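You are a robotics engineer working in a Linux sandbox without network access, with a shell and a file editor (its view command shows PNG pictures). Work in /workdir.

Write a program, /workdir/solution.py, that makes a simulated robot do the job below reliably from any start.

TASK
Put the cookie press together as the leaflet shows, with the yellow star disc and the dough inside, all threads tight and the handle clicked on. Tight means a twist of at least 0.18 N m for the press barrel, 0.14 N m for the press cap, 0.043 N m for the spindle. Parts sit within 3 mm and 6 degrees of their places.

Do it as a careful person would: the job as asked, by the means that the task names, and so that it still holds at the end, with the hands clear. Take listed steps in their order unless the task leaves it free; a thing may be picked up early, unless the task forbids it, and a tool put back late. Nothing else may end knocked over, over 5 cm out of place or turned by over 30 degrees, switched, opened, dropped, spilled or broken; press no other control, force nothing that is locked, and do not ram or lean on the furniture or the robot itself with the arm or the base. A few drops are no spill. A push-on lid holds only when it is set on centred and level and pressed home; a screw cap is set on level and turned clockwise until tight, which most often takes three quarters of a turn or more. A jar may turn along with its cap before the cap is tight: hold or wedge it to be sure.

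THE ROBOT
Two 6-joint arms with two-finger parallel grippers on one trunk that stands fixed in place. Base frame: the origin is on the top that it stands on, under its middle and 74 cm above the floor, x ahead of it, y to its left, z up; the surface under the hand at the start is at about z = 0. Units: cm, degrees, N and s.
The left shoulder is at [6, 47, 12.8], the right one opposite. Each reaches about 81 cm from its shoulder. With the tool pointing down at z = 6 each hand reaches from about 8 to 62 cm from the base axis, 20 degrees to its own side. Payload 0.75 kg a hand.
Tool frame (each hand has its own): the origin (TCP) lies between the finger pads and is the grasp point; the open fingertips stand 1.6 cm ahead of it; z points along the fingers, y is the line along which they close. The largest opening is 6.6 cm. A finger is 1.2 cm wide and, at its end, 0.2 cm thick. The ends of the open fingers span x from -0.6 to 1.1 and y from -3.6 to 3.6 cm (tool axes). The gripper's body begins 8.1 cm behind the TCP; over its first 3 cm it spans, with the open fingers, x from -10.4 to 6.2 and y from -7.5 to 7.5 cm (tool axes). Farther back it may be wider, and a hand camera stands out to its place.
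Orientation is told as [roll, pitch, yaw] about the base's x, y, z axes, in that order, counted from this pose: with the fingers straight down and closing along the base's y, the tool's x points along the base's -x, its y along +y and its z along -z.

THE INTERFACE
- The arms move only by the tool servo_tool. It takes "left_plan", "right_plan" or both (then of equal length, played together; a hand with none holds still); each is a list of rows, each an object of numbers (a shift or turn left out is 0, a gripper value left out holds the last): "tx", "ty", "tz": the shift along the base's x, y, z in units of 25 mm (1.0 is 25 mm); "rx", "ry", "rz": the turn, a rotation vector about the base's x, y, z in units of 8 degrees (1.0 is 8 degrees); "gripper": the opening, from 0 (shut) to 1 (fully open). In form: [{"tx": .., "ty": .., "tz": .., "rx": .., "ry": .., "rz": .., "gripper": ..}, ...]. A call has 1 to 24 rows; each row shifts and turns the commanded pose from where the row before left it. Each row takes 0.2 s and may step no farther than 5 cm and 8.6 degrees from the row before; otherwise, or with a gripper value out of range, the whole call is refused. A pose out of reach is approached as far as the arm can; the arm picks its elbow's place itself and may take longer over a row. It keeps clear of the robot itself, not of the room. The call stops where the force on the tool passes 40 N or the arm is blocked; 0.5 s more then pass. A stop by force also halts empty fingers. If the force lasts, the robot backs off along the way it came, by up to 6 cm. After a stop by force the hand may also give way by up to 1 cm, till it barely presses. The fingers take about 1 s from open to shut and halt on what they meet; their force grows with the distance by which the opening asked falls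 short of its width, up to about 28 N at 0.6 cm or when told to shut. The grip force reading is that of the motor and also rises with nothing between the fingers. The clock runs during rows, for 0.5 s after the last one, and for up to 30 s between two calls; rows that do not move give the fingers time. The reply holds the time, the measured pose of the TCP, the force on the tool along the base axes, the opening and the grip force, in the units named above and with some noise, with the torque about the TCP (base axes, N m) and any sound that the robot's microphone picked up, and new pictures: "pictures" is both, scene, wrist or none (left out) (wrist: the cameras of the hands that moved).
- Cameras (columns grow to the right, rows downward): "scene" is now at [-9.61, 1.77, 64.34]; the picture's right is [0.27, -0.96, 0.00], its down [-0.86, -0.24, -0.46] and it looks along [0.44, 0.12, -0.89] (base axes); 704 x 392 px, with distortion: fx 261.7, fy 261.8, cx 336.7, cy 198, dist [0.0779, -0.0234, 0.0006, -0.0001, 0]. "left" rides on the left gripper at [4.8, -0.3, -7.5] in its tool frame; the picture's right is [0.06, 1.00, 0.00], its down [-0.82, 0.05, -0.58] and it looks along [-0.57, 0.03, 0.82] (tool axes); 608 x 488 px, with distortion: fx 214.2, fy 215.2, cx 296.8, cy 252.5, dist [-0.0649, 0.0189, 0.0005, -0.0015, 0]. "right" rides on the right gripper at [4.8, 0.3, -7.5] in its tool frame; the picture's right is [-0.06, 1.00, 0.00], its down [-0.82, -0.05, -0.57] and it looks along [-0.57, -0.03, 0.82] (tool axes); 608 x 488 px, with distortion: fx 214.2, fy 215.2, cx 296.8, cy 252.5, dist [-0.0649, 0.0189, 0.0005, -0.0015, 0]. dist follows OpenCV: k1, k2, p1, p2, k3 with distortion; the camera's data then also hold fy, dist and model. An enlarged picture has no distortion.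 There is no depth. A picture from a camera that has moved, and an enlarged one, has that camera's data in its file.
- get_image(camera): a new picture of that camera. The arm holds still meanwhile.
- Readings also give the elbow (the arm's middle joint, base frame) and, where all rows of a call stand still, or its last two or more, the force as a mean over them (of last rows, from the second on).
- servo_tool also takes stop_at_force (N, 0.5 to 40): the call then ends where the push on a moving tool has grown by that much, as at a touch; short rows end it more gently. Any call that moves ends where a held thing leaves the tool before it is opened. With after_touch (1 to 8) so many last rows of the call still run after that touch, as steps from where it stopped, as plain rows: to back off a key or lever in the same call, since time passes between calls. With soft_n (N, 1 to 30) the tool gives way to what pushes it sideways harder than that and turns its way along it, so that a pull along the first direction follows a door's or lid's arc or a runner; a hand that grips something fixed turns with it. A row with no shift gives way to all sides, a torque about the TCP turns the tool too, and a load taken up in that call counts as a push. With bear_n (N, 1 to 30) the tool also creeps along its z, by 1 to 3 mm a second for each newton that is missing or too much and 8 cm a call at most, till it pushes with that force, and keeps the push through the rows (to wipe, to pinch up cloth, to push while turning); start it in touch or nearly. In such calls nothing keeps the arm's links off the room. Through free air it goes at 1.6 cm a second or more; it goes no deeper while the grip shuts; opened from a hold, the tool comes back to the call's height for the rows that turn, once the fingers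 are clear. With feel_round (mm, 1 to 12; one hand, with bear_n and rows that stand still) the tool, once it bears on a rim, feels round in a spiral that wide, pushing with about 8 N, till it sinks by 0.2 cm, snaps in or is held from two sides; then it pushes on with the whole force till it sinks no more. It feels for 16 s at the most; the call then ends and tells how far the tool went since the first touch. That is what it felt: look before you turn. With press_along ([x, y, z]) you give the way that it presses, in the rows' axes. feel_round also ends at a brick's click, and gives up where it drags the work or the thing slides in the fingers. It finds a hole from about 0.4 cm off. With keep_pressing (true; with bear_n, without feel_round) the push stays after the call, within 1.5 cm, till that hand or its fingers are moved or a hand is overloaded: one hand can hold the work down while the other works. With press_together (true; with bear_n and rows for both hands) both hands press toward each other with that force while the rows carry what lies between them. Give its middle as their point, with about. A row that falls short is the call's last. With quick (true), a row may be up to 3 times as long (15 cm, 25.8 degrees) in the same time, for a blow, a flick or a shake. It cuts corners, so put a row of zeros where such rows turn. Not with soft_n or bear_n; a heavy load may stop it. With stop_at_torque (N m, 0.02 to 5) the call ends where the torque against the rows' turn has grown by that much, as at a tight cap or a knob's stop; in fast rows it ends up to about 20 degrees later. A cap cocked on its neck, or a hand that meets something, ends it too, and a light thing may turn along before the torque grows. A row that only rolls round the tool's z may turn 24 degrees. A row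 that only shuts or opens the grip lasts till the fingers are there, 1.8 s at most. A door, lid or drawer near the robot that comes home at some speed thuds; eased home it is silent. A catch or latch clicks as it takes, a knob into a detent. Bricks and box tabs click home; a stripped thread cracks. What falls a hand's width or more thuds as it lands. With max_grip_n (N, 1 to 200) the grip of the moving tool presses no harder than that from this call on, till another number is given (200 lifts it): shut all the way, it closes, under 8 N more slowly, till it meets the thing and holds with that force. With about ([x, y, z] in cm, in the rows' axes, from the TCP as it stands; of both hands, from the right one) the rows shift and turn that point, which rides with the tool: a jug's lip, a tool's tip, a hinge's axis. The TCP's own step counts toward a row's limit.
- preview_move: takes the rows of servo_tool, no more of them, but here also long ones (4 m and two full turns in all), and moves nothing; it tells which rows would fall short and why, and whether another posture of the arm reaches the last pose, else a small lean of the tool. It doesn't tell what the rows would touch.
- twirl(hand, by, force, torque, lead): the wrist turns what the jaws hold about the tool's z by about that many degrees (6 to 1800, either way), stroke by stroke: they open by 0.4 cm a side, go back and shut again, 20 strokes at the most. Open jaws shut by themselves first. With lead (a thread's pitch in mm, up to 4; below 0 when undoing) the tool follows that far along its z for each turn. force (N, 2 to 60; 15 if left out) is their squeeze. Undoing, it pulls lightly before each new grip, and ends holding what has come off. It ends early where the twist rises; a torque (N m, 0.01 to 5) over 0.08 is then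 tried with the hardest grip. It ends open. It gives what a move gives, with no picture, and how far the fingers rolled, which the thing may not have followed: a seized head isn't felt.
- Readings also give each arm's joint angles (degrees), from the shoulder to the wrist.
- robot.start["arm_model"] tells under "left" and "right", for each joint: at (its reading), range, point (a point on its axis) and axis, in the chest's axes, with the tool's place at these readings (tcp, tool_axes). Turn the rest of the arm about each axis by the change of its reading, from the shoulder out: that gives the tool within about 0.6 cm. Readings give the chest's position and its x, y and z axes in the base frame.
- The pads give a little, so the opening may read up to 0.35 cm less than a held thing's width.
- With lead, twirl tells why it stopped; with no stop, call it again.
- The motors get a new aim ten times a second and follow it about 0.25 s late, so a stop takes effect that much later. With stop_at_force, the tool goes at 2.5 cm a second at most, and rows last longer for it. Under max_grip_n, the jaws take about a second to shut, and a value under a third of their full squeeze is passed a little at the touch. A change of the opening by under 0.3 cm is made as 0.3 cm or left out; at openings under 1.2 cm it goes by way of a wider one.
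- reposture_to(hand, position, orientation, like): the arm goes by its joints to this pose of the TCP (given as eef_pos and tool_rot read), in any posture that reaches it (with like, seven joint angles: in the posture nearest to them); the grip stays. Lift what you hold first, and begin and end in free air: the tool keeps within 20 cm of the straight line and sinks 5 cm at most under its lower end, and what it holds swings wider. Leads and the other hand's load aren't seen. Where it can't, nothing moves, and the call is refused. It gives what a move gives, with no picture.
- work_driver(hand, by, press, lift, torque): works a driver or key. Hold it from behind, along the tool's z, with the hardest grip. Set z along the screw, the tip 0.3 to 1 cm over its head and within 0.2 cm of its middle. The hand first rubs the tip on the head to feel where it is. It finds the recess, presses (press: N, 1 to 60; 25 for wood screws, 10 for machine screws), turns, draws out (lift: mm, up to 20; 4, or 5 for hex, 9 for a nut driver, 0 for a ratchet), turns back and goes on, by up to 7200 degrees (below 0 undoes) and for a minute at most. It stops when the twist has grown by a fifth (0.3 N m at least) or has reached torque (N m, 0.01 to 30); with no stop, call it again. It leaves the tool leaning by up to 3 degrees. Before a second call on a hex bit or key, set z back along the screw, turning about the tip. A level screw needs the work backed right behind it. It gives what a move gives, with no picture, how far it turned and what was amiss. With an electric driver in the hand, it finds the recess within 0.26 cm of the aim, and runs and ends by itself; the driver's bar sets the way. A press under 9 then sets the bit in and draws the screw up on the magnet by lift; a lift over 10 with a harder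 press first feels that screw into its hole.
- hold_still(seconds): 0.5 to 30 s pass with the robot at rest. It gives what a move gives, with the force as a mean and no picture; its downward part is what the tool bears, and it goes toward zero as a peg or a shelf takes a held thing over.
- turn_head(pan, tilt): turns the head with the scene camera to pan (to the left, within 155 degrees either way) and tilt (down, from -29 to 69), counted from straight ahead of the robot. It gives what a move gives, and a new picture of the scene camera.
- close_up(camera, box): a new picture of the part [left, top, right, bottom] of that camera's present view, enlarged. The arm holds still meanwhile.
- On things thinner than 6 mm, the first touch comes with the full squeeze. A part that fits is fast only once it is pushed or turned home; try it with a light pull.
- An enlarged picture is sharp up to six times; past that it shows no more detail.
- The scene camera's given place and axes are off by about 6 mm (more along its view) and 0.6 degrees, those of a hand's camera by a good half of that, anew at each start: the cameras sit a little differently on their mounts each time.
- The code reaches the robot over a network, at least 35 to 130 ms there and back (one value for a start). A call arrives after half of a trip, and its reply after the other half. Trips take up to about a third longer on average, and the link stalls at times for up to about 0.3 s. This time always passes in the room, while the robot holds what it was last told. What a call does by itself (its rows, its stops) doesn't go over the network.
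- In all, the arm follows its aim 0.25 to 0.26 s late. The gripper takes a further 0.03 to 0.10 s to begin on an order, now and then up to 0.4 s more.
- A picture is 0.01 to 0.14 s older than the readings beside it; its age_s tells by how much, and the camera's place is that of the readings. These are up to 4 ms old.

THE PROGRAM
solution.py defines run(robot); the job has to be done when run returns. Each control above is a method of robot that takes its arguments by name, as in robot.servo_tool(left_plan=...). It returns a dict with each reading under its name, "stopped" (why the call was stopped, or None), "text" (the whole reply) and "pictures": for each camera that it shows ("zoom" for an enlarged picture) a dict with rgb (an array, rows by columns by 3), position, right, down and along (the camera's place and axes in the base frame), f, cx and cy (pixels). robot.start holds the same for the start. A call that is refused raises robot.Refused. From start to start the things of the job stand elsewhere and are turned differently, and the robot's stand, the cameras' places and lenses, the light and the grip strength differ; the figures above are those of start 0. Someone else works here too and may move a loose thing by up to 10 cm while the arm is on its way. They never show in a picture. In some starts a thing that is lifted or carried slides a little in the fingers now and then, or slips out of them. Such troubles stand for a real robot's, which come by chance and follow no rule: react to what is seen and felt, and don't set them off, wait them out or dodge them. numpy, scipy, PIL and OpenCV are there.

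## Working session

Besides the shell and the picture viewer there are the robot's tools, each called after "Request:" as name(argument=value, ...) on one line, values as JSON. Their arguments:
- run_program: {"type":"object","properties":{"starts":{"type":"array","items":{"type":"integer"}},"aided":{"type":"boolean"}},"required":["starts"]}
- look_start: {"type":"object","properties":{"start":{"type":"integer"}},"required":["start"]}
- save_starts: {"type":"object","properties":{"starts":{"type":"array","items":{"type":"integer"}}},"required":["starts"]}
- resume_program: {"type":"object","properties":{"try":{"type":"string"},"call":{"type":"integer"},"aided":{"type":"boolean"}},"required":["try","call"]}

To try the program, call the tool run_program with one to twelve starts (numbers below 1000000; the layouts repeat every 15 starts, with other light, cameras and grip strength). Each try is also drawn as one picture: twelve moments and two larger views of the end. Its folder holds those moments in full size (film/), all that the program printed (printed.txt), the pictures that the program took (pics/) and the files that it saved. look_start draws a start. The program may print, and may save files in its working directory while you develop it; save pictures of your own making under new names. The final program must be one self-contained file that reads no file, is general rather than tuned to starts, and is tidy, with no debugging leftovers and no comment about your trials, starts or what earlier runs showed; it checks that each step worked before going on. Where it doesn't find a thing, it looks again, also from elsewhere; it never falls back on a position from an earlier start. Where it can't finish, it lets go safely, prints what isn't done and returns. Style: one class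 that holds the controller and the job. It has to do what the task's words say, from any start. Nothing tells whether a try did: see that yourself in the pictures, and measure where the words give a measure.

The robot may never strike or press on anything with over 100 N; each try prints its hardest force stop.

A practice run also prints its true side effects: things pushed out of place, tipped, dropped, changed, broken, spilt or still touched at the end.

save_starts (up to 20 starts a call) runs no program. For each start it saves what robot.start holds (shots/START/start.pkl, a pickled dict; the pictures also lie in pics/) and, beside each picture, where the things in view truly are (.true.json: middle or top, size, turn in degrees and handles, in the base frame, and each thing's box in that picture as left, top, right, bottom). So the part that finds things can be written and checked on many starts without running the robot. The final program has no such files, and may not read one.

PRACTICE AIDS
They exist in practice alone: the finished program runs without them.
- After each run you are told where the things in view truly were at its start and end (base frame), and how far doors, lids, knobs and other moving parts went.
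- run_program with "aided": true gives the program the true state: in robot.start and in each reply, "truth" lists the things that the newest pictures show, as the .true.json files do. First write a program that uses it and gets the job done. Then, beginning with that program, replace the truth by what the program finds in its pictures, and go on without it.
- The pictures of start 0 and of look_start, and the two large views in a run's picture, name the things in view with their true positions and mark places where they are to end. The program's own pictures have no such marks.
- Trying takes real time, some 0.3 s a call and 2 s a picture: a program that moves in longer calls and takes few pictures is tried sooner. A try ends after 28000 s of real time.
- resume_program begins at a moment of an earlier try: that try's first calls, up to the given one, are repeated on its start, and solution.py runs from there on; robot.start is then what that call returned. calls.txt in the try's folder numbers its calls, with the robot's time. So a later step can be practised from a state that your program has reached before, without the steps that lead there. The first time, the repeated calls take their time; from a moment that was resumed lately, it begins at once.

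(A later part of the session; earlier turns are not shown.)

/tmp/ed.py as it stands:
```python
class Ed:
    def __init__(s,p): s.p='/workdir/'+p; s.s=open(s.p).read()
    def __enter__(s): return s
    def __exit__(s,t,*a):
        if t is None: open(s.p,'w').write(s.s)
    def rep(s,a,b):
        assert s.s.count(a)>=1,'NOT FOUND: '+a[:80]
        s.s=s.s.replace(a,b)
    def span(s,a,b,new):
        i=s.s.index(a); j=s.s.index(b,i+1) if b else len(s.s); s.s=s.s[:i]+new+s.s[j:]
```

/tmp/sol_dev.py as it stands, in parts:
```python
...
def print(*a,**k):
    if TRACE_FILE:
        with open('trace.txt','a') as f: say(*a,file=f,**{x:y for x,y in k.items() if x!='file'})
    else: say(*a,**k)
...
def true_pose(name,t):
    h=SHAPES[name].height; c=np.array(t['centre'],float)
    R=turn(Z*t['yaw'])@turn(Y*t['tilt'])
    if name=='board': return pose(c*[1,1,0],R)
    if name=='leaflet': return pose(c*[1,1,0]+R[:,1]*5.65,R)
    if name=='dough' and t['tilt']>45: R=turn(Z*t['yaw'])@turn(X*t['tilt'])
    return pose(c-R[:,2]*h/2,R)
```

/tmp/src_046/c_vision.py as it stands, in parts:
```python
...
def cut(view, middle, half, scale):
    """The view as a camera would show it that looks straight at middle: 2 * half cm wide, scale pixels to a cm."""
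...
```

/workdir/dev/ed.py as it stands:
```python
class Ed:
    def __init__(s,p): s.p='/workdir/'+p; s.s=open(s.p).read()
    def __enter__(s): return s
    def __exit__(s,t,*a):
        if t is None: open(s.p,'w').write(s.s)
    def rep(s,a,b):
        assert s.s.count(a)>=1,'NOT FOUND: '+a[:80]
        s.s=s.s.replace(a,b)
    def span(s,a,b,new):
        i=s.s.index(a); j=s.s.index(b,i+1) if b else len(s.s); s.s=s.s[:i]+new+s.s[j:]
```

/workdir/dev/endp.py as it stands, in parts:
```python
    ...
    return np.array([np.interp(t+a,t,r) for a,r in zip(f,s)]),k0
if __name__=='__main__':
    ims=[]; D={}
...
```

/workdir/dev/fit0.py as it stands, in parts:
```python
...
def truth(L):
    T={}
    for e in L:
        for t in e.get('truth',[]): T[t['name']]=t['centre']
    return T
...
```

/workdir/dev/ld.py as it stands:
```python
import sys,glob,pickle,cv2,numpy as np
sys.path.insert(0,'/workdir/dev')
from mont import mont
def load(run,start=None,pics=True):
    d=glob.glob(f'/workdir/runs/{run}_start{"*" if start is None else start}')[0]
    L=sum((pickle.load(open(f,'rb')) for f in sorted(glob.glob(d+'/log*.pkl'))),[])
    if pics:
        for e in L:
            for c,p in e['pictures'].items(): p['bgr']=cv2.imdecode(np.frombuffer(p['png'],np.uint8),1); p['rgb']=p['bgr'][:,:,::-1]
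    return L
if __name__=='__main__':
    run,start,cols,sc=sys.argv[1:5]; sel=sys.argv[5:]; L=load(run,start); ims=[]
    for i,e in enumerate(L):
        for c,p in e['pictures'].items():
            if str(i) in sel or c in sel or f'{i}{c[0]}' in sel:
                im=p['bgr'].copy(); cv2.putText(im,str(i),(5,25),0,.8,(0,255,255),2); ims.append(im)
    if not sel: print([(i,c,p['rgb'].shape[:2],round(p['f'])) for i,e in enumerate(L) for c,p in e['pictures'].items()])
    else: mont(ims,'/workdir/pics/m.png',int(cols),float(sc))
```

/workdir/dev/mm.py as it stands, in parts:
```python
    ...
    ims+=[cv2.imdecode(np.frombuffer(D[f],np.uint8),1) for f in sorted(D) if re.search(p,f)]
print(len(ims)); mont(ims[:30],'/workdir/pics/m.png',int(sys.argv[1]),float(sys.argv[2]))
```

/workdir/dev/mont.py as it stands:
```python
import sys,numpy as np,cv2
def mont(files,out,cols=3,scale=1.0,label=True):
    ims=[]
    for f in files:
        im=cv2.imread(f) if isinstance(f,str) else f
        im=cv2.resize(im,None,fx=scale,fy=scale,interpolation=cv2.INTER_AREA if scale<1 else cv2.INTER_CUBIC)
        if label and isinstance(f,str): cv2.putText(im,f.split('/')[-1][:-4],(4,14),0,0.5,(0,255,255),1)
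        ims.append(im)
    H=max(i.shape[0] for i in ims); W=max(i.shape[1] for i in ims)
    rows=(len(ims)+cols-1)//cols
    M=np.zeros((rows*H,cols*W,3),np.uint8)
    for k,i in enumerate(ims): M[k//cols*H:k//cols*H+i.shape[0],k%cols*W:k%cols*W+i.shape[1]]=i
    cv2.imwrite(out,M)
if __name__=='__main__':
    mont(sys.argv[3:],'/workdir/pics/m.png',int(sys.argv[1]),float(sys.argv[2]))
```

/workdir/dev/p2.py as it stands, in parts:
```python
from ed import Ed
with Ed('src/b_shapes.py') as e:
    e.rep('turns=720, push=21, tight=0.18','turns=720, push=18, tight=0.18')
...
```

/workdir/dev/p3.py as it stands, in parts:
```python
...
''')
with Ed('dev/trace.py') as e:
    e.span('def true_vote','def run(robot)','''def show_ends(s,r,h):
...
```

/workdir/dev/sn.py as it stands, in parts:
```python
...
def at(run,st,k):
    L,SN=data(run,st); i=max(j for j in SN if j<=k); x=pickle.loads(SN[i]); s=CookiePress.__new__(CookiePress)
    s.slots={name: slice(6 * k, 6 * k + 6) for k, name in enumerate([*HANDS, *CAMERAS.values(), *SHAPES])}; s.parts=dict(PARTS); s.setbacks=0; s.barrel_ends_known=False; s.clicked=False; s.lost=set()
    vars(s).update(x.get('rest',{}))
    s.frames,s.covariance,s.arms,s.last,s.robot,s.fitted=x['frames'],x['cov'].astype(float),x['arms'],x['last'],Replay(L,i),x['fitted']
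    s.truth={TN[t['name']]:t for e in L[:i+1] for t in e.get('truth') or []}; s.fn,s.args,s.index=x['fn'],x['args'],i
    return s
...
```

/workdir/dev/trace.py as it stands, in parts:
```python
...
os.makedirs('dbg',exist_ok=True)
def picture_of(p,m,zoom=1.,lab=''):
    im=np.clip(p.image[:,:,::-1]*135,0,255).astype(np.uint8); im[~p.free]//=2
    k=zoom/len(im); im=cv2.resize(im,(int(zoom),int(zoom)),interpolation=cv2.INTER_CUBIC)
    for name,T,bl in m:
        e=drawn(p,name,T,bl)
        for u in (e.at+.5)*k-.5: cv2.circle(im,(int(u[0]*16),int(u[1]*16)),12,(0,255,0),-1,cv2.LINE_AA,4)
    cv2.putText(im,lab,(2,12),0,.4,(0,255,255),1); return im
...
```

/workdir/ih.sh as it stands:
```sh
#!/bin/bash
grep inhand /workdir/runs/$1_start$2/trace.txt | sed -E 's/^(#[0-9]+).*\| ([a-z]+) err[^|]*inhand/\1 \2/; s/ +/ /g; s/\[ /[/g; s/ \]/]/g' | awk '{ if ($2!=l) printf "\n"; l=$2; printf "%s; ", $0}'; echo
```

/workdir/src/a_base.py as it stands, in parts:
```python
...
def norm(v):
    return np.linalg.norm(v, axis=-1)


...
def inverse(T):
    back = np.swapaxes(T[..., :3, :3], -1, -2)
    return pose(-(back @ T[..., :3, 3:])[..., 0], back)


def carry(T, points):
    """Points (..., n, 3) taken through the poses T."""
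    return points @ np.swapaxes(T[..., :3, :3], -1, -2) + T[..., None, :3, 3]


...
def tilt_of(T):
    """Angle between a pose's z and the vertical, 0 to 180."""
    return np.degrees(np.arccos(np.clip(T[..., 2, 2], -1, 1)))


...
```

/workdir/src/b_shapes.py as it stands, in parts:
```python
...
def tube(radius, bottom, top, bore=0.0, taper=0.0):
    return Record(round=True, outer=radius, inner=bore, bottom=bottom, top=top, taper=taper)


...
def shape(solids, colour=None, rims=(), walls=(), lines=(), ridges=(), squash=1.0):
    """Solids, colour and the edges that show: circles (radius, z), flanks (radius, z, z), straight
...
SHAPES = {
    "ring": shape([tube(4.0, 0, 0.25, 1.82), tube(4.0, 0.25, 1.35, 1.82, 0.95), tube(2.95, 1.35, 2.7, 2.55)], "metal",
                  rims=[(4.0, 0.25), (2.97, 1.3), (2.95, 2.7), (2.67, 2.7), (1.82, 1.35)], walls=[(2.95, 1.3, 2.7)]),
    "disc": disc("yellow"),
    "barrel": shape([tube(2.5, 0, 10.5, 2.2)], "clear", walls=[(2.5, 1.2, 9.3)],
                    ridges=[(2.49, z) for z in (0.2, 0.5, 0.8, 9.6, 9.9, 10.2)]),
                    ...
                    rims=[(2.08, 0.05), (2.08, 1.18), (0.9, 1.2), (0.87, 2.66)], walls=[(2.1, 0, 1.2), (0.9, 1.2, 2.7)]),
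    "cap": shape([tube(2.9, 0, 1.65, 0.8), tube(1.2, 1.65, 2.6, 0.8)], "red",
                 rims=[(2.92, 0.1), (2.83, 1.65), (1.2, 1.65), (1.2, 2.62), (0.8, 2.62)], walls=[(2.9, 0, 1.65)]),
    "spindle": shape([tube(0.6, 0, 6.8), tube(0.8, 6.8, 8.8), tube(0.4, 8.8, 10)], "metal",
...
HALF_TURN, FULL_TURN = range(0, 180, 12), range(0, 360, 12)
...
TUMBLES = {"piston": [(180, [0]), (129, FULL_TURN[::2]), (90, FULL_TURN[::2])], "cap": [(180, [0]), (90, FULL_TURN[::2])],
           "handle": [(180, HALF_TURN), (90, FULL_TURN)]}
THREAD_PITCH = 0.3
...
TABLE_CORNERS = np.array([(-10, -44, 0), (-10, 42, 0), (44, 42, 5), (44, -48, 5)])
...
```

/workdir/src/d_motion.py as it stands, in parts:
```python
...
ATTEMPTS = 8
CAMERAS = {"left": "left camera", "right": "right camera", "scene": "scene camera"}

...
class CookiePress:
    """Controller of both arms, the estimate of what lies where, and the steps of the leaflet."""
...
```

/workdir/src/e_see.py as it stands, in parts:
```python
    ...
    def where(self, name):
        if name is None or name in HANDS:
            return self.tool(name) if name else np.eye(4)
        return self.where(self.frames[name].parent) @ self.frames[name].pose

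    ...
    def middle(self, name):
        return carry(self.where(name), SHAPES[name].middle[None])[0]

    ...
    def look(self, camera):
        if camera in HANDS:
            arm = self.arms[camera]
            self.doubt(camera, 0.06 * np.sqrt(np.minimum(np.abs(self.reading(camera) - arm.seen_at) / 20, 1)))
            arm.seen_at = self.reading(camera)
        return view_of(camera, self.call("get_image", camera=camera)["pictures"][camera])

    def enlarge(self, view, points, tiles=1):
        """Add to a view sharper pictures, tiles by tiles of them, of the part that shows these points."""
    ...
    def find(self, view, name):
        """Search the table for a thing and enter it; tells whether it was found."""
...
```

Request:
run_program(starts=[40,41,42,43], aided=true)

```text
start 40: the program ran to its end; ended at 1503 s after 1467 calls; force stops 0; side effects: none; picture: runs/047_start40/film.png
truly, at the start (base frame, cm): press foot ring middle [31.9, 3.7, 1.4], turned 92.0 degrees; star disc middle [5.1, 18.8, 2.4], turned -75.0 degrees; dough log middle [21.5, 32.0, 2.0], turned 46.0 degrees; piston middle [3.8, -10.1, 1.4], turned -27.0 degrees; press barrel middle [14.4, -3.5, 2.5], turned 91.0 degrees; press cap middle [16.2, -30.1, 1.3], turned 85.0 degrees; spindle middle [22.5, -21.1, 5.8], turned -92.0 degrees; press handle middle [5.3, -25.9, 1.2], turned 138.0 degrees; spindle block middle [22.5, -21.1, 1.8], turned -92.0 degrees; leaflet middle [39.4, -33.7, 13.3], turned -86.0 degrees; dough saucer middle [29.7, 23.0, 0.4], turned -124.0 degrees; flower disc middle [5.8, 26.6, 2.4], turned -95.0 degrees; ribbon disc middle [4.3, 11.0, 2.4], turned -55.0 degrees; disc board middle [5.1, 18.8, 1.1], turned -95.0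 degrees
truly, at the end (base frame, cm): press foot ring middle [22.8, -2.2, 1.4], turned 82.0 degrees; star disc middle [5.1, 18.8, 2.4], turned -75.0 degrees; dough log middle [21.5, 32.0, 2.0], turned 46.0 degrees; piston middle [7.4, -7.0, 1.4], turned -33.0 degrees; press barrel middle [14.4, -3.5, 2.5], turned 91.0 degrees; press cap middle [21.3, -36.4, 1.3], turned 172.0 degrees; spindle middle [32.9, -8.7, 0.7], turned 147.0 degrees; press handle middle [3.5, -18.1, 1.2], turned 159.0 degrees; leaflet middle [39.4, -33.7, 13.3], turned -86.0 degrees; flower disc middle [5.8, 26.6, 2.4], turned -95.0 degrees; spindle block middle [22.6, -21.1, 1.8], turned -92.0 degrees; dough saucer middle [29.7, 23.0, 0.4], turned -124.0 degrees; disc board middle [5.1, 18.8, 1.1], turned -95.0 degrees
cpu 239 calls 1468

start 41: the program ran to its end; ended at 499 s after 519 calls; force stops 0; side effects: none; picture: runs/047_start41/film.png
truly, at the start (base frame, cm): press foot ring middle [17.0, 3.1, 1.4], turned -27.0 degrees; star disc middle [0.9, 23.2, 2.4], turned -65.0 degrees; dough log middle [34.3, 9.9, 3.6], turned -59.0 degrees; piston middle [17.6, -36.7, 1.4], turned -160.0 degrees; press barrel middle [15.4, 18.7, 2.5], turned -12.0 degrees; press cap middle [15.0, -24.6, 1.3], turned -173.0 degrees; spindle middle [19.0, -8.5, 5.8], turned -112.0 degrees; press handle middle [4.5, -26.0, 1.2], turned 102.0 degrees; spindle block middle [19.0, -8.5, 1.8], turned -112.0 degrees; leaflet middle [38.4, -24.8, 13.3], turned -78.0 degrees; dough saucer middle [15.5, 33.0, 0.4], turned -90.0 degrees; ribbon disc middle [1.6, 15.4, 2.4], turned -45.0 degrees; flower disc middle [0.2, 30.9, 2.4], turned -85.0 degrees; disc board middle [0.9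, 23.2, 1.1], turned -85.0 degrees
truly, at the end (base frame, cm): press foot ring middle [12.2, -2.2, 1.4], turned -179.0 degrees; star disc middle [0.9, 23.2, 2.4], turned -65.0 degrees; dough log middle [34.3, 9.9, 3.6], turned -59.0 degrees; piston middle [12.5, -18.0, 1.4], turned -86.0 degrees; press barrel middle [15.4, 18.7, 2.5], turned -12.0 degrees; press cap middle [18.4, -26.1, 1.3], turned 178.0 degrees; spindle middle [31.9, 6.0, 0.7], turned -168.0 degrees; press handle middle [4.3, -15.8, 1.2], turned 99.0 degrees; dough saucer middle [15.5, 33.0, 0.4], turned -90.0 degrees; leaflet middle [38.4, -24.8, 13.3], turned -78.0 degrees; flower disc middle [0.2, 30.9, 2.4], turned -85.0 degrees; disc board middle [0.9, 23.2, 1.1], turned -85.0 degrees
cpu 131 calls 520

start 42: the program ran to its end; ended at 1695 s after 1482 calls; force stops 0; side effects: none; picture: runs/047_start42/film.png
truly, at the start (base frame, cm): press foot ring middle [14.5, 7.1, 1.4], turned 143.0 degrees; star disc middle [1.4, 20.5, 2.4], turned -83.0 degrees; dough log middle [17.6, -4.1, 3.6], turned -143.0 degrees; piston middle [29.7, 3.3, 1.4], turned 79.0 degrees; press barrel middle [14.6, 21.3, 2.5], turned -79.0 degrees; press cap middle [1.2, -25.3, 1.3], turned 18.0 degrees; spindle middle [19.2, -24.5, 5.8], turned -64.0 degrees; press handle middle [16.4, -14.2, 1.2], turned -4.0 degrees; leaflet middle [47.6, -13.9, 13.3], turned -81.0 degrees; spindle block middle [19.2, -24.5, 1.8], turned -64.0 degrees; dough saucer middle [20.5, 33.0, 0.4], turned -90.0 degrees; flower disc middle [3.1, 28.1, 2.4], turned -103.0 degrees; ribbon disc middle [-0.3, 12.9, 2.4], turned -63.0 degrees; disc board middle [1.4, 20.5, 1.1], turned -103.0 degrees
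truly, at the end (base frame, cm): 
cpu 438 calls 1483

start 43: the program ran to its end; ended at 876 s after 639 calls; force stops 0; side effects: none; picture: runs/047_start43/film.png
truly, at the start (base frame, cm): press foot ring middle [25.1, 1.8, 1.4], turned -126.0 degrees; star disc middle [2.9, 19.2, 2.4], turned -90.0 degrees; dough log middle [18.4, 25.6, 2.0], turned 126.0 degrees; piston middle [11.2, 2.1, 1.4], turned -29.0 degrees; press barrel middle [26.8, 18.4, 2.5], turned -23.0 degrees; press cap middle [22.8, -32.5, 1.3], turned 73.0 degrees; spindle middle [17.3, -21.6, 5.8], turned -72.0 degrees; press handle middle [2.8, -11.3, 1.2], turned -82.0 degrees; dough saucer middle [28.6, 32.7, 0.4], turned -68.0 degrees; spindle block middle [17.3, -21.6, 1.8], turned -72.0 degrees; leaflet middle [45.6, -30.4, 13.3], turned -105.0 degrees; flower disc middle [5.6, 26.5, 2.4], turned -110.0 degrees; disc board middle [2.9, 19.2, 1.1], turned -110.0 degrees; ribbon disc middle [0.2, 11.9, 2.4], turned -70.0 degrees
truly, at the end (base frame, cm): press foot ring middle [21.5, -1.1, 1.4], turned -127.0 degrees; star disc middle [2.9, 19.2, 2.4], turned -90.0 degrees; dough log middle [18.4, 25.6, 2.0], turned 126.0 degrees; piston middle [14.1, 12.6, 1.4], turned 20.0 degrees; press barrel middle [26.8, 18.4, 2.5], turned -23.0 degrees; press cap middle [27.9, -16.6, 1.3], turned 66.0 degrees; spindle middle [20.8, -8.3, 1.8], turned -54.0 degrees; press handle middle [9.0, -12.8, 1.1], turned -59.0 degrees; spindle block middle [17.2, -21.7, 1.8], turned -72.0 degrees; leaflet middle [45.6, -30.4, 13.3], turned -105.0 degrees; ribbon disc middle [0.2, 11.9, 2.4], turned -70.0 degrees; dough saucer middle [28.6, 32.7, 0.4], turned -68.0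 degrees; disc board middle [2.9, 19.2, 1.1], turned -110.0 degrees; flower disc middle [5.6, 26.5, 2.4], turned -110.0 degrees
cpu 380 calls 640
```

```bash
cd /workdir; for s in 40 41 42 43; do echo "=== $s"; grep -E "Setback|LANDED|LET GO|GOT|FAILED|MISSING|^  #|survey\(\) +[a-z]|set_down" runs/047_start$s/trace.txt | sed -E 's/ +/ /g; s/Setback: let go.//; s/set_down\((.).*/sd\1/' | cut -c1-110 | uniq | tr '\n' ';' | cut -c1-2600; echo; done
```

```text
=== 40
#142 sdl;GOT handle; #166 servo_tool: heard: thud;LET GO handle at [11.74 -9.3 13.38];LANDED handle [4.0, -18.9, 1.2] 0;GOT cap;LET GO cap at [ 18.79 -21.85 12.58];LANDED cap [17.3, -21.8, 1.7] 9;#216 survey() cap[ 0.1 0.5 -0.4] tilt 180/9 ;GOT piston;LET GO piston at [10.57 -4.91 5.91];LANDED piston [7.4, -7.0, 1.4] 0;#261 survey() cap[ 0.1 0.5 -0.4] tilt 180/9 piston[-0.2 0.3 -0.1] tilt 180/0 [13s];GOT spindle; #286 servo_tool: heard: thud;LET GO spindle at [24.51 -8.75 11.77];LANDED spindle [33.0, -8.7, 0.7] 88;#296 survey() cap[ 0.1 0.5 -0.4] tilt 180/9 spindle[ 5.7 -49.7 0.1] tilt 88/88 piston[-0.1 0.3 -0.1] tilt 180/;GOT handle;#346 sdr;#355 survey() cap[ 0.2 0.5 -0.4] tilt 180/9 spindle[ 5.7 -49.7 0.1] tilt 88/88 piston[-0.1 0.3 -0.1] tilt 180/;#407 sdr;#414 survey() cap[0.4 0.2 0. ] tilt 180/180 spindle[ 5.8 -49.8 0.1] tilt 88/88 piston[-0.1 0.3 -0.1] tilt 180/;#454 sdr;#461 survey() cap[-3.6 2.2 -1.7] tilt 180/88 spindle[ 5.8 -49.8 0.1] tilt 88/88 piston[-0.1 0.3 -0.1] tilt 180;#514 sdr;#521 survey() cap[0.4 0.1 0. ] tilt 180/178 spindle[ 5.8 -49.8 0.1] tilt 88/88 piston[-0.1 0.3 -0.1] tilt 180/;#576 sdr;#583 survey() cap[ 0.4 0.2 -0. ] tilt 180/180 spindle[ 5.8 -49.8 0.1] tilt 88/88 piston[-0.1 0.3 -0.1] tilt 18;#635 sdr;#642 survey() cap[ 3.2 -1.5 -1.6] tilt 180/88 spindle[ 5.8 -49.8 0.1] tilt 88/88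 piston[-0.1 0.3 -0.1] tilt 18;#688 sdr;#695 survey() cap[ 4.7 -0.6 -1.7] tilt 180/86 spindle[ 5.8 -49.8 0.1] tilt 88/88 piston[-0.1 0.3 -0.1] tilt 18;Setback: cannot get a straight hold of the cap.;#702 survey() cap[ 4.7 -0.6 -1.7] tilt 180/86 spindle[ 5.8 -49.8 0.1] tilt 88/88 piston[-0.1 0.3 -0.1] tilt 18;#747 sdr;#754 survey() cap[0.5 0.2 0. ] tilt 180/180 spindle[ 5.8 -49.8 0.1] tilt 88/88 piston[-0.1 0.3 -0.1] tilt 180/;#809 sdr;#816 survey() cap[ 0.5 0.1 -0. ] tilt 180/180 spindle[ 5.8 -49.8 0.1] tilt 88/88 piston[-0.1 0.3 -0.1] tilt 18;#864 sdr;#871 survey() cap[ 0.5 0.2 -0. ] tilt 180/180 spindle[ 5.8 -49.8 0.1] tilt 88/88 piston[-0.1 0.3 -0.1] tilt 18;#919 sdr;#926 survey() cap[ 0.5 0.2 -0. ] tilt 180/180 spindle[ 5.8 -49.8 0.1] tilt 88/88 piston[-0.1 0.3 -0.1] tilt 18;#975 sdr;#982 survey() cap[ 0.6 0.2 -0. ] tilt 180/180 spindle[ 5.8 -49.8 0.1] tilt 88/88 piston[-0.1 0.3 -0.1] tilt 18;#1031 sdr;#1038 survey() cap[ 2.5 -2.4 -1.6] tilt 180/90 spindle[ 5.8 -49.8 0.1] tilt 88/88 piston[-0.1 0.3 -0.1] tilt 1;Setback: cannot get a straight hold of the cap.;#1045 survey() cap[ 2.5 -2.4 -1.6] tilt 180/90 spindle[ 5.8 -49.8 0.1] tilt 88/88 piston[-0.1 0.3 -0.1] tilt 1;#1091 sdr;#1098 survey() cap[ 2.9 -3.6 -1.7] tilt 180/86 spindle[ 5.8 -49.8 0.1

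=== 41
#12 survey() blue disc[ 0.3 -0.4 0. ] tilt 0/0 disc[ 0.3 -0.4 0. ] tilt 0/0 saucer[ 0.3 -0.4 -0.1] tilt 0/0 ba;#49 survey() piston[ 0.4 0.3 -0. ] tilt 0/0 ;#86 survey() cap[-0.5 0. -0. ] tilt 0/0 ;#140 sdl;GOT handle; #175 servo_tool: heard: thud;LET GO handle at [ 6.49 -10.12 13.65];LANDED handle [3.5, -12.8, 1.2] 0;GOT cap;LET GO cap at [ 13.29 -21.26 6.13];LANDED cap [13.7, -24.4, 1.3] 0;GOT piston; #270 servo_tool: heard: thud;LET GO piston at [ 17.94 -11.17 12.17];LANDED piston [17.3, -15.4, 1.4] 0;#280 survey() cap[-0.5 0.1 -0. ] tilt 0/0 piston[-1. 0.4 -0.1] tilt 180/0 [13s];GOT spindle;LET GO spindle at [14.91 -3.82 11.3 ];LANDED spindle [31.9, 6.0, 0.7] 88;#317 survey() spindle[-0.9 -0.1 0.1] tilt 88/88 piston[-1. 0.4 -0.1] tilt 180/0 [22s];GOT handle;#364 sdr;#373 survey() spindle[-0.9 -0. 0.1] tilt 88/88 piston[-1. 0.4 -0.1] tilt 180/0 ;GOT cap;#415 sdr;#424 survey() spindle[-0.7 -0. 0.1] tilt 88/88 piston[-1. 0.4 -0.1] tilt 180/0 ;Setback: the piston is not where it was.;#440 survey() spindle[-0.7 -0. 0.1] tilt 88/88 [13s];GOT piston;#490 sdr;#499 survey() spindle[-0.7 -0. 0.1] tilt 88/88 piston[-0.5 0.1 -0.1] tilt 0/0 ;Setback: no hand can get at the spindle.;#508 survey() spindle[-0.7 -0. 0.1] tilt 88/88 piston[-0.5 0.1 -0.1] tilt 0/0 ;Setback: no hand can get at the spindle.;#517 survey() spindle[-0.7 -0. 0.1] tilt 88/88 piston[-0.5 0.1 -0.1] tilt 0/0 ;Setback: no hand can get at the spindle.;FAILED spindle;

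=== 42
#12 survey() green disc[ 0.5 -0.1 0. ] tilt 0/0 saucer[ 0.5 -0.3 -0.1] tilt 0/0 barrel[ 0.5 -0.2 0. ] tilt 90/;#140 sdr;#193 sdl;GOT handle; #227 servo_tool: heard: thud;LET GO handle at [14.57 -4. 16.31];LANDED handle [25.8, -16.8, 1.1] 90;MISSING [('handle', [25.8, -16.8, 1.1], 90)];#238 survey() handle[-11.2 12.8 0.1] tilt 0/90 [14s];GOT cap; #262 servo_tool: heard: thud;LET GO cap at [10.92 -3.53 13.12];LANDED cap [2.2, -9.1, 1.3] 180;MISSING [('handle', [25.8, -16.8, 1.1], 90)];#273 survey() cap[ 0.1 -0.1 0. ] tilt 180/180 handle[-11.2 12.8 0.1] tilt 0/90 [13s];GOT piston;LET GO piston at [16.55 -2.06 10.76];LANDED piston [19.4, -1.5, 1.4] 0;MISSING [('handle', [25.8, -16.8, 1.1], 90)];#315 survey() cap[ 0.1 -0.1 0. ] tilt 180/180 handle[-11.2 12.8 0.1] tilt 0/90 piston[0.5 0.1 0.1] tilt 129/0 ;GOT spindle; #339 servo_tool: heard: thud;LET GO spindle at [13.23 -3.63 14.88];LANDED spindle [14.9, -5.8, 5.0] 0;MISSING [('handle', [25.8, -16.8, 1.1], 90)];#350 survey() cap[ 0.2 -0.1 0. ] tilt 180/180 handle[-11.2 12.8 0.1] tilt 0/90 spindle[ 38.5 -33.4 -4.2] tilt ;Setback: no hand can get at the handle.;MISSING [('handle', [25.8, -16.8, 1.1], 90)];#359 survey() cap[ 0.2 -0.1 0. ] tilt 180/180 handle[-11.2 12.8 0.1] tilt 0/90 spindle[ 38.5 -33.4 -4.2] tilt ;Setback: no hand can get at the handle.;MISSING [('handle', [25.8, -16.8, 1.1], 90)];#368 survey() cap[ 0.2 -0.1 0. ] tilt 180/180 handle[-11.2 12.8 0.1] tilt 0/90 spindle[ 38.5 -33.4 -4.2] tilt ;Setback: no hand can get at the handle.;FAILED handle;MISSING [('handle', [25.8, -16.8, 1.1], 90)];#377 survey() cap[ 0.2 -0.1 0. ] tilt 180/180 handle[-11.2 12.8 0.1] tilt 0/90 spindle[ 38.5 -33.4 -4.2] tilt ;#428 sdr;MISSING [('handle', [25.8, -16.8, 1.1], 90)];#436 survey() cap[ 0.3 -0.2 -0.1] tilt 180/176 handle[-11.2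 12.8 0.1] tilt 0/90 spindle[ 38.5 -33.4 -4.2] tilt;#492 sdr;MISSING [('handle', [25.8, -16.8, 1.1], 90)];#499 survey() cap[ 4.2 0.3 -1.7] tilt 180/85 handle[-11.2 12.8 0.1] tilt 0/90 spindle[ 38.5 -33.4 -4.2] tilt 8;#548 sdr;MISSING [('handle', [25.8, -16.8, 1.1], 90)];#555 survey() cap[ 0.2 -0. 0. ] tilt 180/180 handle[-11.2 12.8 0.1] tilt 0/90 spindle[ 38.5 -33.4 -4.2] tilt 8;#598 sdr;MISSING [('handle', [25.8, -16.8, 1.1], 90)];#605 survey() cap[-3.7 -1.6 -1.7] tilt 180/86 handle[-11.2 12.8 0.1] tilt 0/90 spindle[ 38.5 -33.4 -4.2] tilt ;#651 sdr;MISSING [('handle', [25.8, -16.8, 1.1], 90)];#658 survey() cap[-4.3 -0.8 -1.7] tilt 180/86 handle[-11.2 12.8 0.1] tilt 0/90 spindle[ 38.5 -33.4 -4.2] tilt ;#705 sdr;MISSING [('handle', [25.8, -16.8, 1.1], 90)];#712 survey() cap[ 0.2 -0.1 0. ] tilt

=== 43
#12 survey() cap[ 0. -0.7 0. ] tilt 0/0 block[-0. -0.5 0. ] tilt 0/0 spindle[-0. -0.5 0. ] tilt 0/0 [36s];#86 survey() cap[-0.5 0. -0. ] tilt 0/0 handle[-0.5 0.2 -0. ] tilt 0/0 spindle[-0.5 0.1 0. ] tilt 0/0 ;#147 sdl; #182 servo_tool: stopped in row 4 (right hand): the held thing left the tool; the commanded pose is now the m;Setback: stopped in row 4 (right hand): the held thing left the tool; the commanded pose is now the measured o;#194 survey() cap[-0.5 0.1 -0. ] tilt 0/0 block[-0.5 0.1 0. ] tilt 0/0 spindle[-0.5 0.1 0. ] tilt 0/0 [7s];GOT handle;LET GO handle at [ 9.41 -8.16 11.55];LANDED handle [10.3, -9.0, 1.1] 90;MISSING [('handle', [10.3, -9.0, 1.1], 90)];#243 survey() cap[-0.5 0.1 -0. ] tilt 0/0 handle[-0.9 0.8 0. ] tilt 0/90 block[-0.5 0.1 0. ] tilt 0/0 spindle[;GOT cap;LET GO cap at [ 25.19 -10.73 11.15];LANDED cap [26.1, -13.4, 1.3] 0;MISSING [('handle', [10.3, -9.0, 1.1], 90)];#278 survey() handle[-0.9 0.8 0. ] tilt 0/90 block[-0.5 0.1 0. ] tilt 0/0 spindle[-0.5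 0.1 0. ] tilt 0/0 [16s];GOT piston;LET GO piston at [15.54 -0.92 6.58];LANDED piston [12.7, 0.8, 1.4] 0;MISSING [('handle', [10.3, -9.0, 1.1], 90)];#310 survey() handle[-0.9 0.8 0. ] tilt 0/90 block[-0.5 0.1 0. ] tilt 0/0 spindle[-0.5 0.1 0. ] tilt 0/0 pisto;GOT spindle;LET GO spindle at [ 19.35 -12.53 10.22];LANDED spindle [20.8, -8.3, 1.8] 74;MISSING [('handle', [10.3, -9.0, 1.1], 90), ('spindle', [20.8, -8.3, 1.8], 74)];#357 survey() handle[-0.9 0.8 0. ] tilt 0/90 spindle[-1.5 -4.2 3.2] tilt 0/74 piston[-0.9 0.1 -0.1] tilt 180/0;Setback: the handle is not where it was.;MISSING [('handle', [10.3, -9.0, 1.1], 90), ('spindle', [20.8, -8.3, 1.8], 74)];#373 survey() handle[-0.9 0.8 0. ] tilt 0/90 spindle[-1.5 -4.2 3.2] tilt 0/74 piston[-0.9 0.1 -0.1] tilt 180/0;Setback: the handle is not where it was.;MISSING [('handle', [10.3, -9.0, 1.1], 90), ('spindle', [20.8, -8.3, 1.8], 74)];#389 survey() handle[-0.9 0.8 0. ] tilt 0/90 spindle[-1.5 -4.2 3.2] tilt 0/74 piston[-0.9 0.1 -0.1] tilt 180/0;GOT handle;#443 sdr;MISSING [('handle', [9.0, -12.8, 1.1], 90), ('spindle', [20.8, -8.3, 1.8], 74)];#453 survey() handle[-1.1 0.9 0. ] tilt 0/90 spindle[-1.5 -4.2 3.2] tilt 0/74 piston[-0.9 0.1 -0.1] tilt 180/0;GOT cap;#507 sdr;MISSING [('spindle', [20.8, -8.3, 1.8], 74)];#516 survey() handle[-0.6 0.3 -0. ] tilt 90/90 spindle[-1.5 -4.2 3.2] tilt 0/74 piston[-0.9 0.1 -0.1] tilt 180;Setback: the piston is not where it was.;MISSING [('spindle', [20.8, -8.3, 1.8], 74)];#532 survey() handle[-0.6 0.3 0. ] tilt 90/90 spindle[-1.5 -4.2 3.2] tilt 0/74 [33s];GOT piston;#581 sdl;MISSING [('spindle', [20.8, -8.
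```

```bash
cd /workdir/dev && cat > fall.py <<'EOF'
# cases of fallen things: (run,start,call,name)
from sn import *
CASES=[(40,216,'cap'),(40,261,'piston'),(40,296,'spindle'),(40,414,'cap'),(40,461,'cap'),(40,695,'cap'),(41,280,'piston'),(41,317,'spindle'),(42,238,'handle'),(42,273,'cap'),(42,315,'piston'),(42,350,'spindle'),(42,499,'cap'),(42,605,'cap'),(43,243,'handle'),(43,310,'piston'),(43,357,'spindle'),(43,516,'handle')]
def case(st,k,run='047'):
    s=at(run,str(st),k); assert s.fn=='search',s.fn
    view=s.look(s.args[0]); s.enlarge(view,TABLE_CORNERS,2)
    return s,view
def true_T(s,n):
    t=s.truth[n]; return true_pose(n,t)
if __name__=='__main__':
    from mont import mont
    ims=[]
    for st,k,n in CASES:
        s,view=case(st,k); t=s.truth[n]
        p=cut(view,carry(inverse(s.where('scene camera')),np.array([t['centre']]))[0],6.5,20)
        im=np.clip(p.image[:,:,::-1]*135,0,255).astype(np.uint8).copy(); cv2.putText(im,'%d %d %s t%d %.0f'%(st,k,n[:3],t['tilt'],p.sharpness),(2,12),0,.45,(0,255,255),1); ims.append(im)
    mont(ims,'/workdir/pics/m.png',6,1)
EOF
python3 fall.py
```

```text
(no output)
```

View /workdir/pics/m.png

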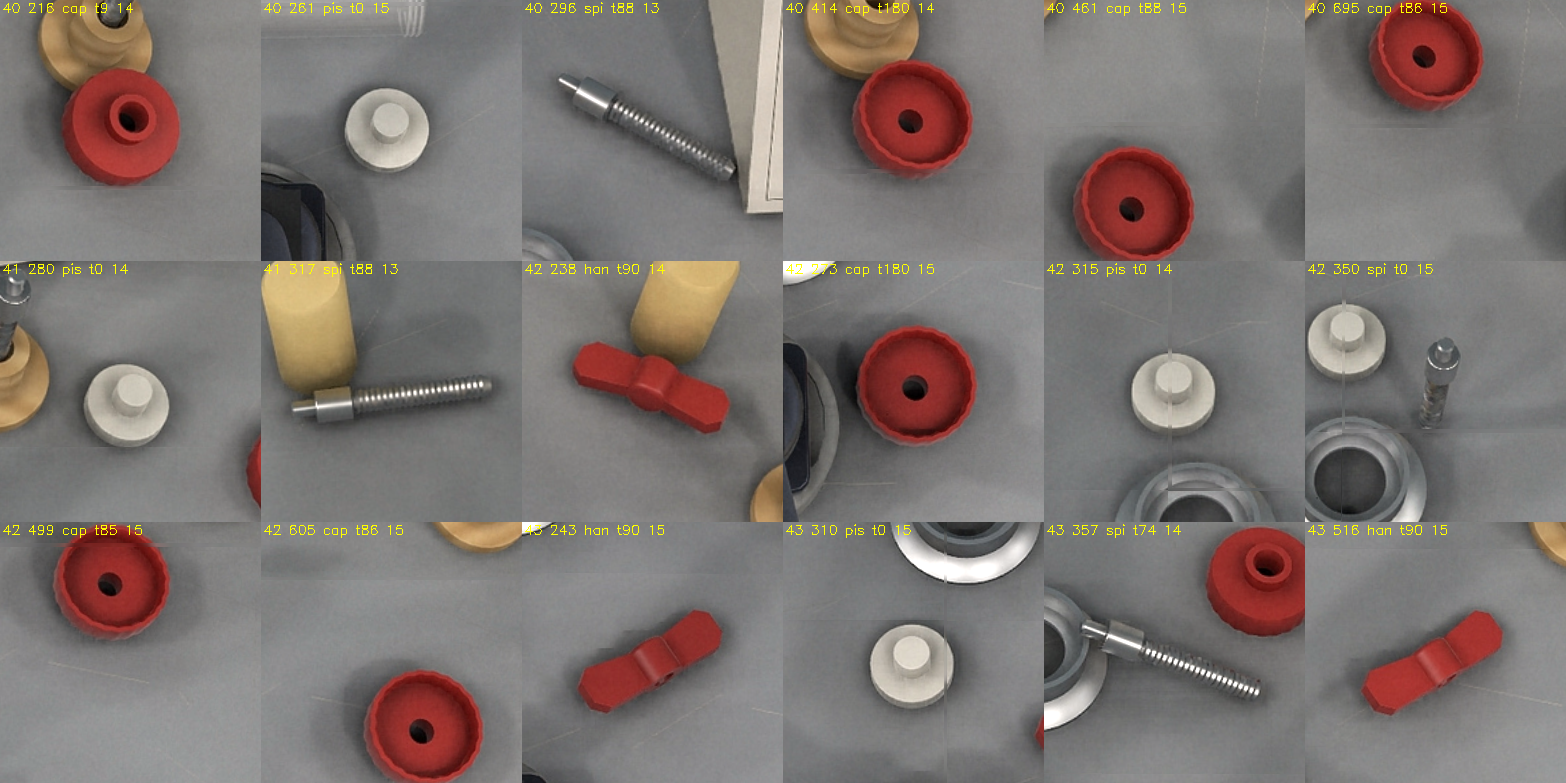

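```bash
cd /workdir/dev && python3 - <<'EOF'
from ed import Ed
with Ed('src/b_shapes.py') as e:
    e.rep('''shape([tube(2.9, 0, 1.65, 0.8), tube(1.2, 1.65, 2.6, 0.8)], "red",
                 rims=[(2.92, 0.1), (2.83, 1.65), (1.2, 1.65), (1.2, 2.62), (0.8, 2.62)], walls''','''shape([tube(2.9, 0, 1.1, 2.58), tube(2.9, 1.0, 1.65, 0.62), tube(1.2, 1.6, 2.6, 0.8)], "red",
                 rims=[(2.92, 0.1), (2.58, 0), (0.62, 1.0), (2.83, 1.65), (1.2, 1.65), (1.2, 2.62), (0.8, 2.62)],
                 walls''')
    e.rep('''"handle": [(180, HALF_TURN), (90, FULL_TURN)]}''','''"spindle": [(0, [0])], "handle": [(180, HALF_TURN), (90, FULL_TURN)]}''')
EOF
cat > fall2.py <<'EOF'
from fall import *
import sys,time
from mont import mont
exec(open('trace.py').read().split("def picture_of")[1].split("match0=")[0].join(["def picture_of",""]))
m0=CookiePress.match; M=[]
def match(s,v,n):
    x=m0(s,v,n); M.append((x,s.where(n))); return x
CookiePress.match=match
ims=[]
for st,k,n in CASES:
    if n not in sys.argv[1:]: continue
    s,view=case(st,k); t=s.truth[n]; M.clear(); t0=time.time()
    r=s.find(view,n)
    print(st,k,n,t['tilt'],r,err(s,n).round(1),'%.0f'%tilt_of(s.where(n)),'%.0fs'%(time.time()-t0),'|',' '.join('t%.0f d%.0f %.2f/%.2f'%(tilt_of(T),norm(carry(T,SHAPES[n].middle[None])[0]-t['centre']),x.score,x.share) for x,T in M[1::2] if x))
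    for x,T in M[1::2][:int(os.environ.get('N',2))]:
        if x: ims.append(picture_of(x.patch,[(n,x.T,x.blockers)],260,'%d %d t%.0f %.2f %.2f'%(st,k,tilt_of(T),x.score,x.share)))
mont(ims,'/workdir/pics/m.png',6,1)
EOF
python3 fall2.py handle spindle piston
```

```text
40 261 piston 0 True [-0.2  0.3 -0.1] 180 11s | t180 d0 0.83/0.71
40 296 spindle 88 False [-33.9  12.4   4.3] 0 18s | t88 d2 0.23/0.61 t88 d11 0.30/0.62 t0 d54 0.44/0.47 t88 d3 0.30/0.65
41 280 piston 0 True [-1.   0.4 -0.1] 180 11s | t180 d1 0.84/0.69
41 317 spindle 88 True [-0.4  0.   0.1] 88 18s | t0 d33 0.38/0.54 t88 d0 0.37/0.74 t88 d52 0.33/0.71 t0 d23 0.34/0.48 t88 d49 0.31/0.61
42 238 handle 90 False [-26.1  -8.7   0. ] 90 12s | t90 d0 0.42/0.57 t0 d1 0.39/0.56 t180 d0 0.36/0.52 t90 d2 0.16/0.46 t90 d28 0.09/0.44
42 315 piston 0 True [0.5 0.1 0.1] 129 11s | t180 d1 0.74/0.66 t129 d1 0.76/0.95
42 350 spindle 0 True [ 0.2 -0.1 -0. ] 0 16s | t0 d39 0.46/0.53 t88 d24 0.33/0.82 t0 d0 0.42/0.82 t0 d24 0.36/0.54 t0 d39 0.41/0.57
43 243 handle 90 False [ 10.3 -22.    0. ] 90 12s | t90 d1 0.52/0.56 t90 d26 0.09/0.46 t90 d3 0.26/0.46 t0 d0 0.20/0.42 t90 d24 0.14/0.44
43 310 piston 0 True [-1.   0.1 -0.1] 180 10s | t180 d1 0.81/0.69
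43 357 spindle 74 False [ 0.1 -0.2 -1. ] 88 17s | t0 d45 0.36/0.55 t0 d31 0.32/0.51 t88 d34 0.07/0.74 t0 d55 0.21/0.54 t88 d1 0.28/0.69
43 516 handle 90 True [-0.6  0.3  0. ] 90 12s | t90 d1 0.54/0.64 t90 d17 0.07/0.36 t0 d1 0.25/0.43 t90 d19 0.12/0.47 t0 d19 0.16/0.45
```

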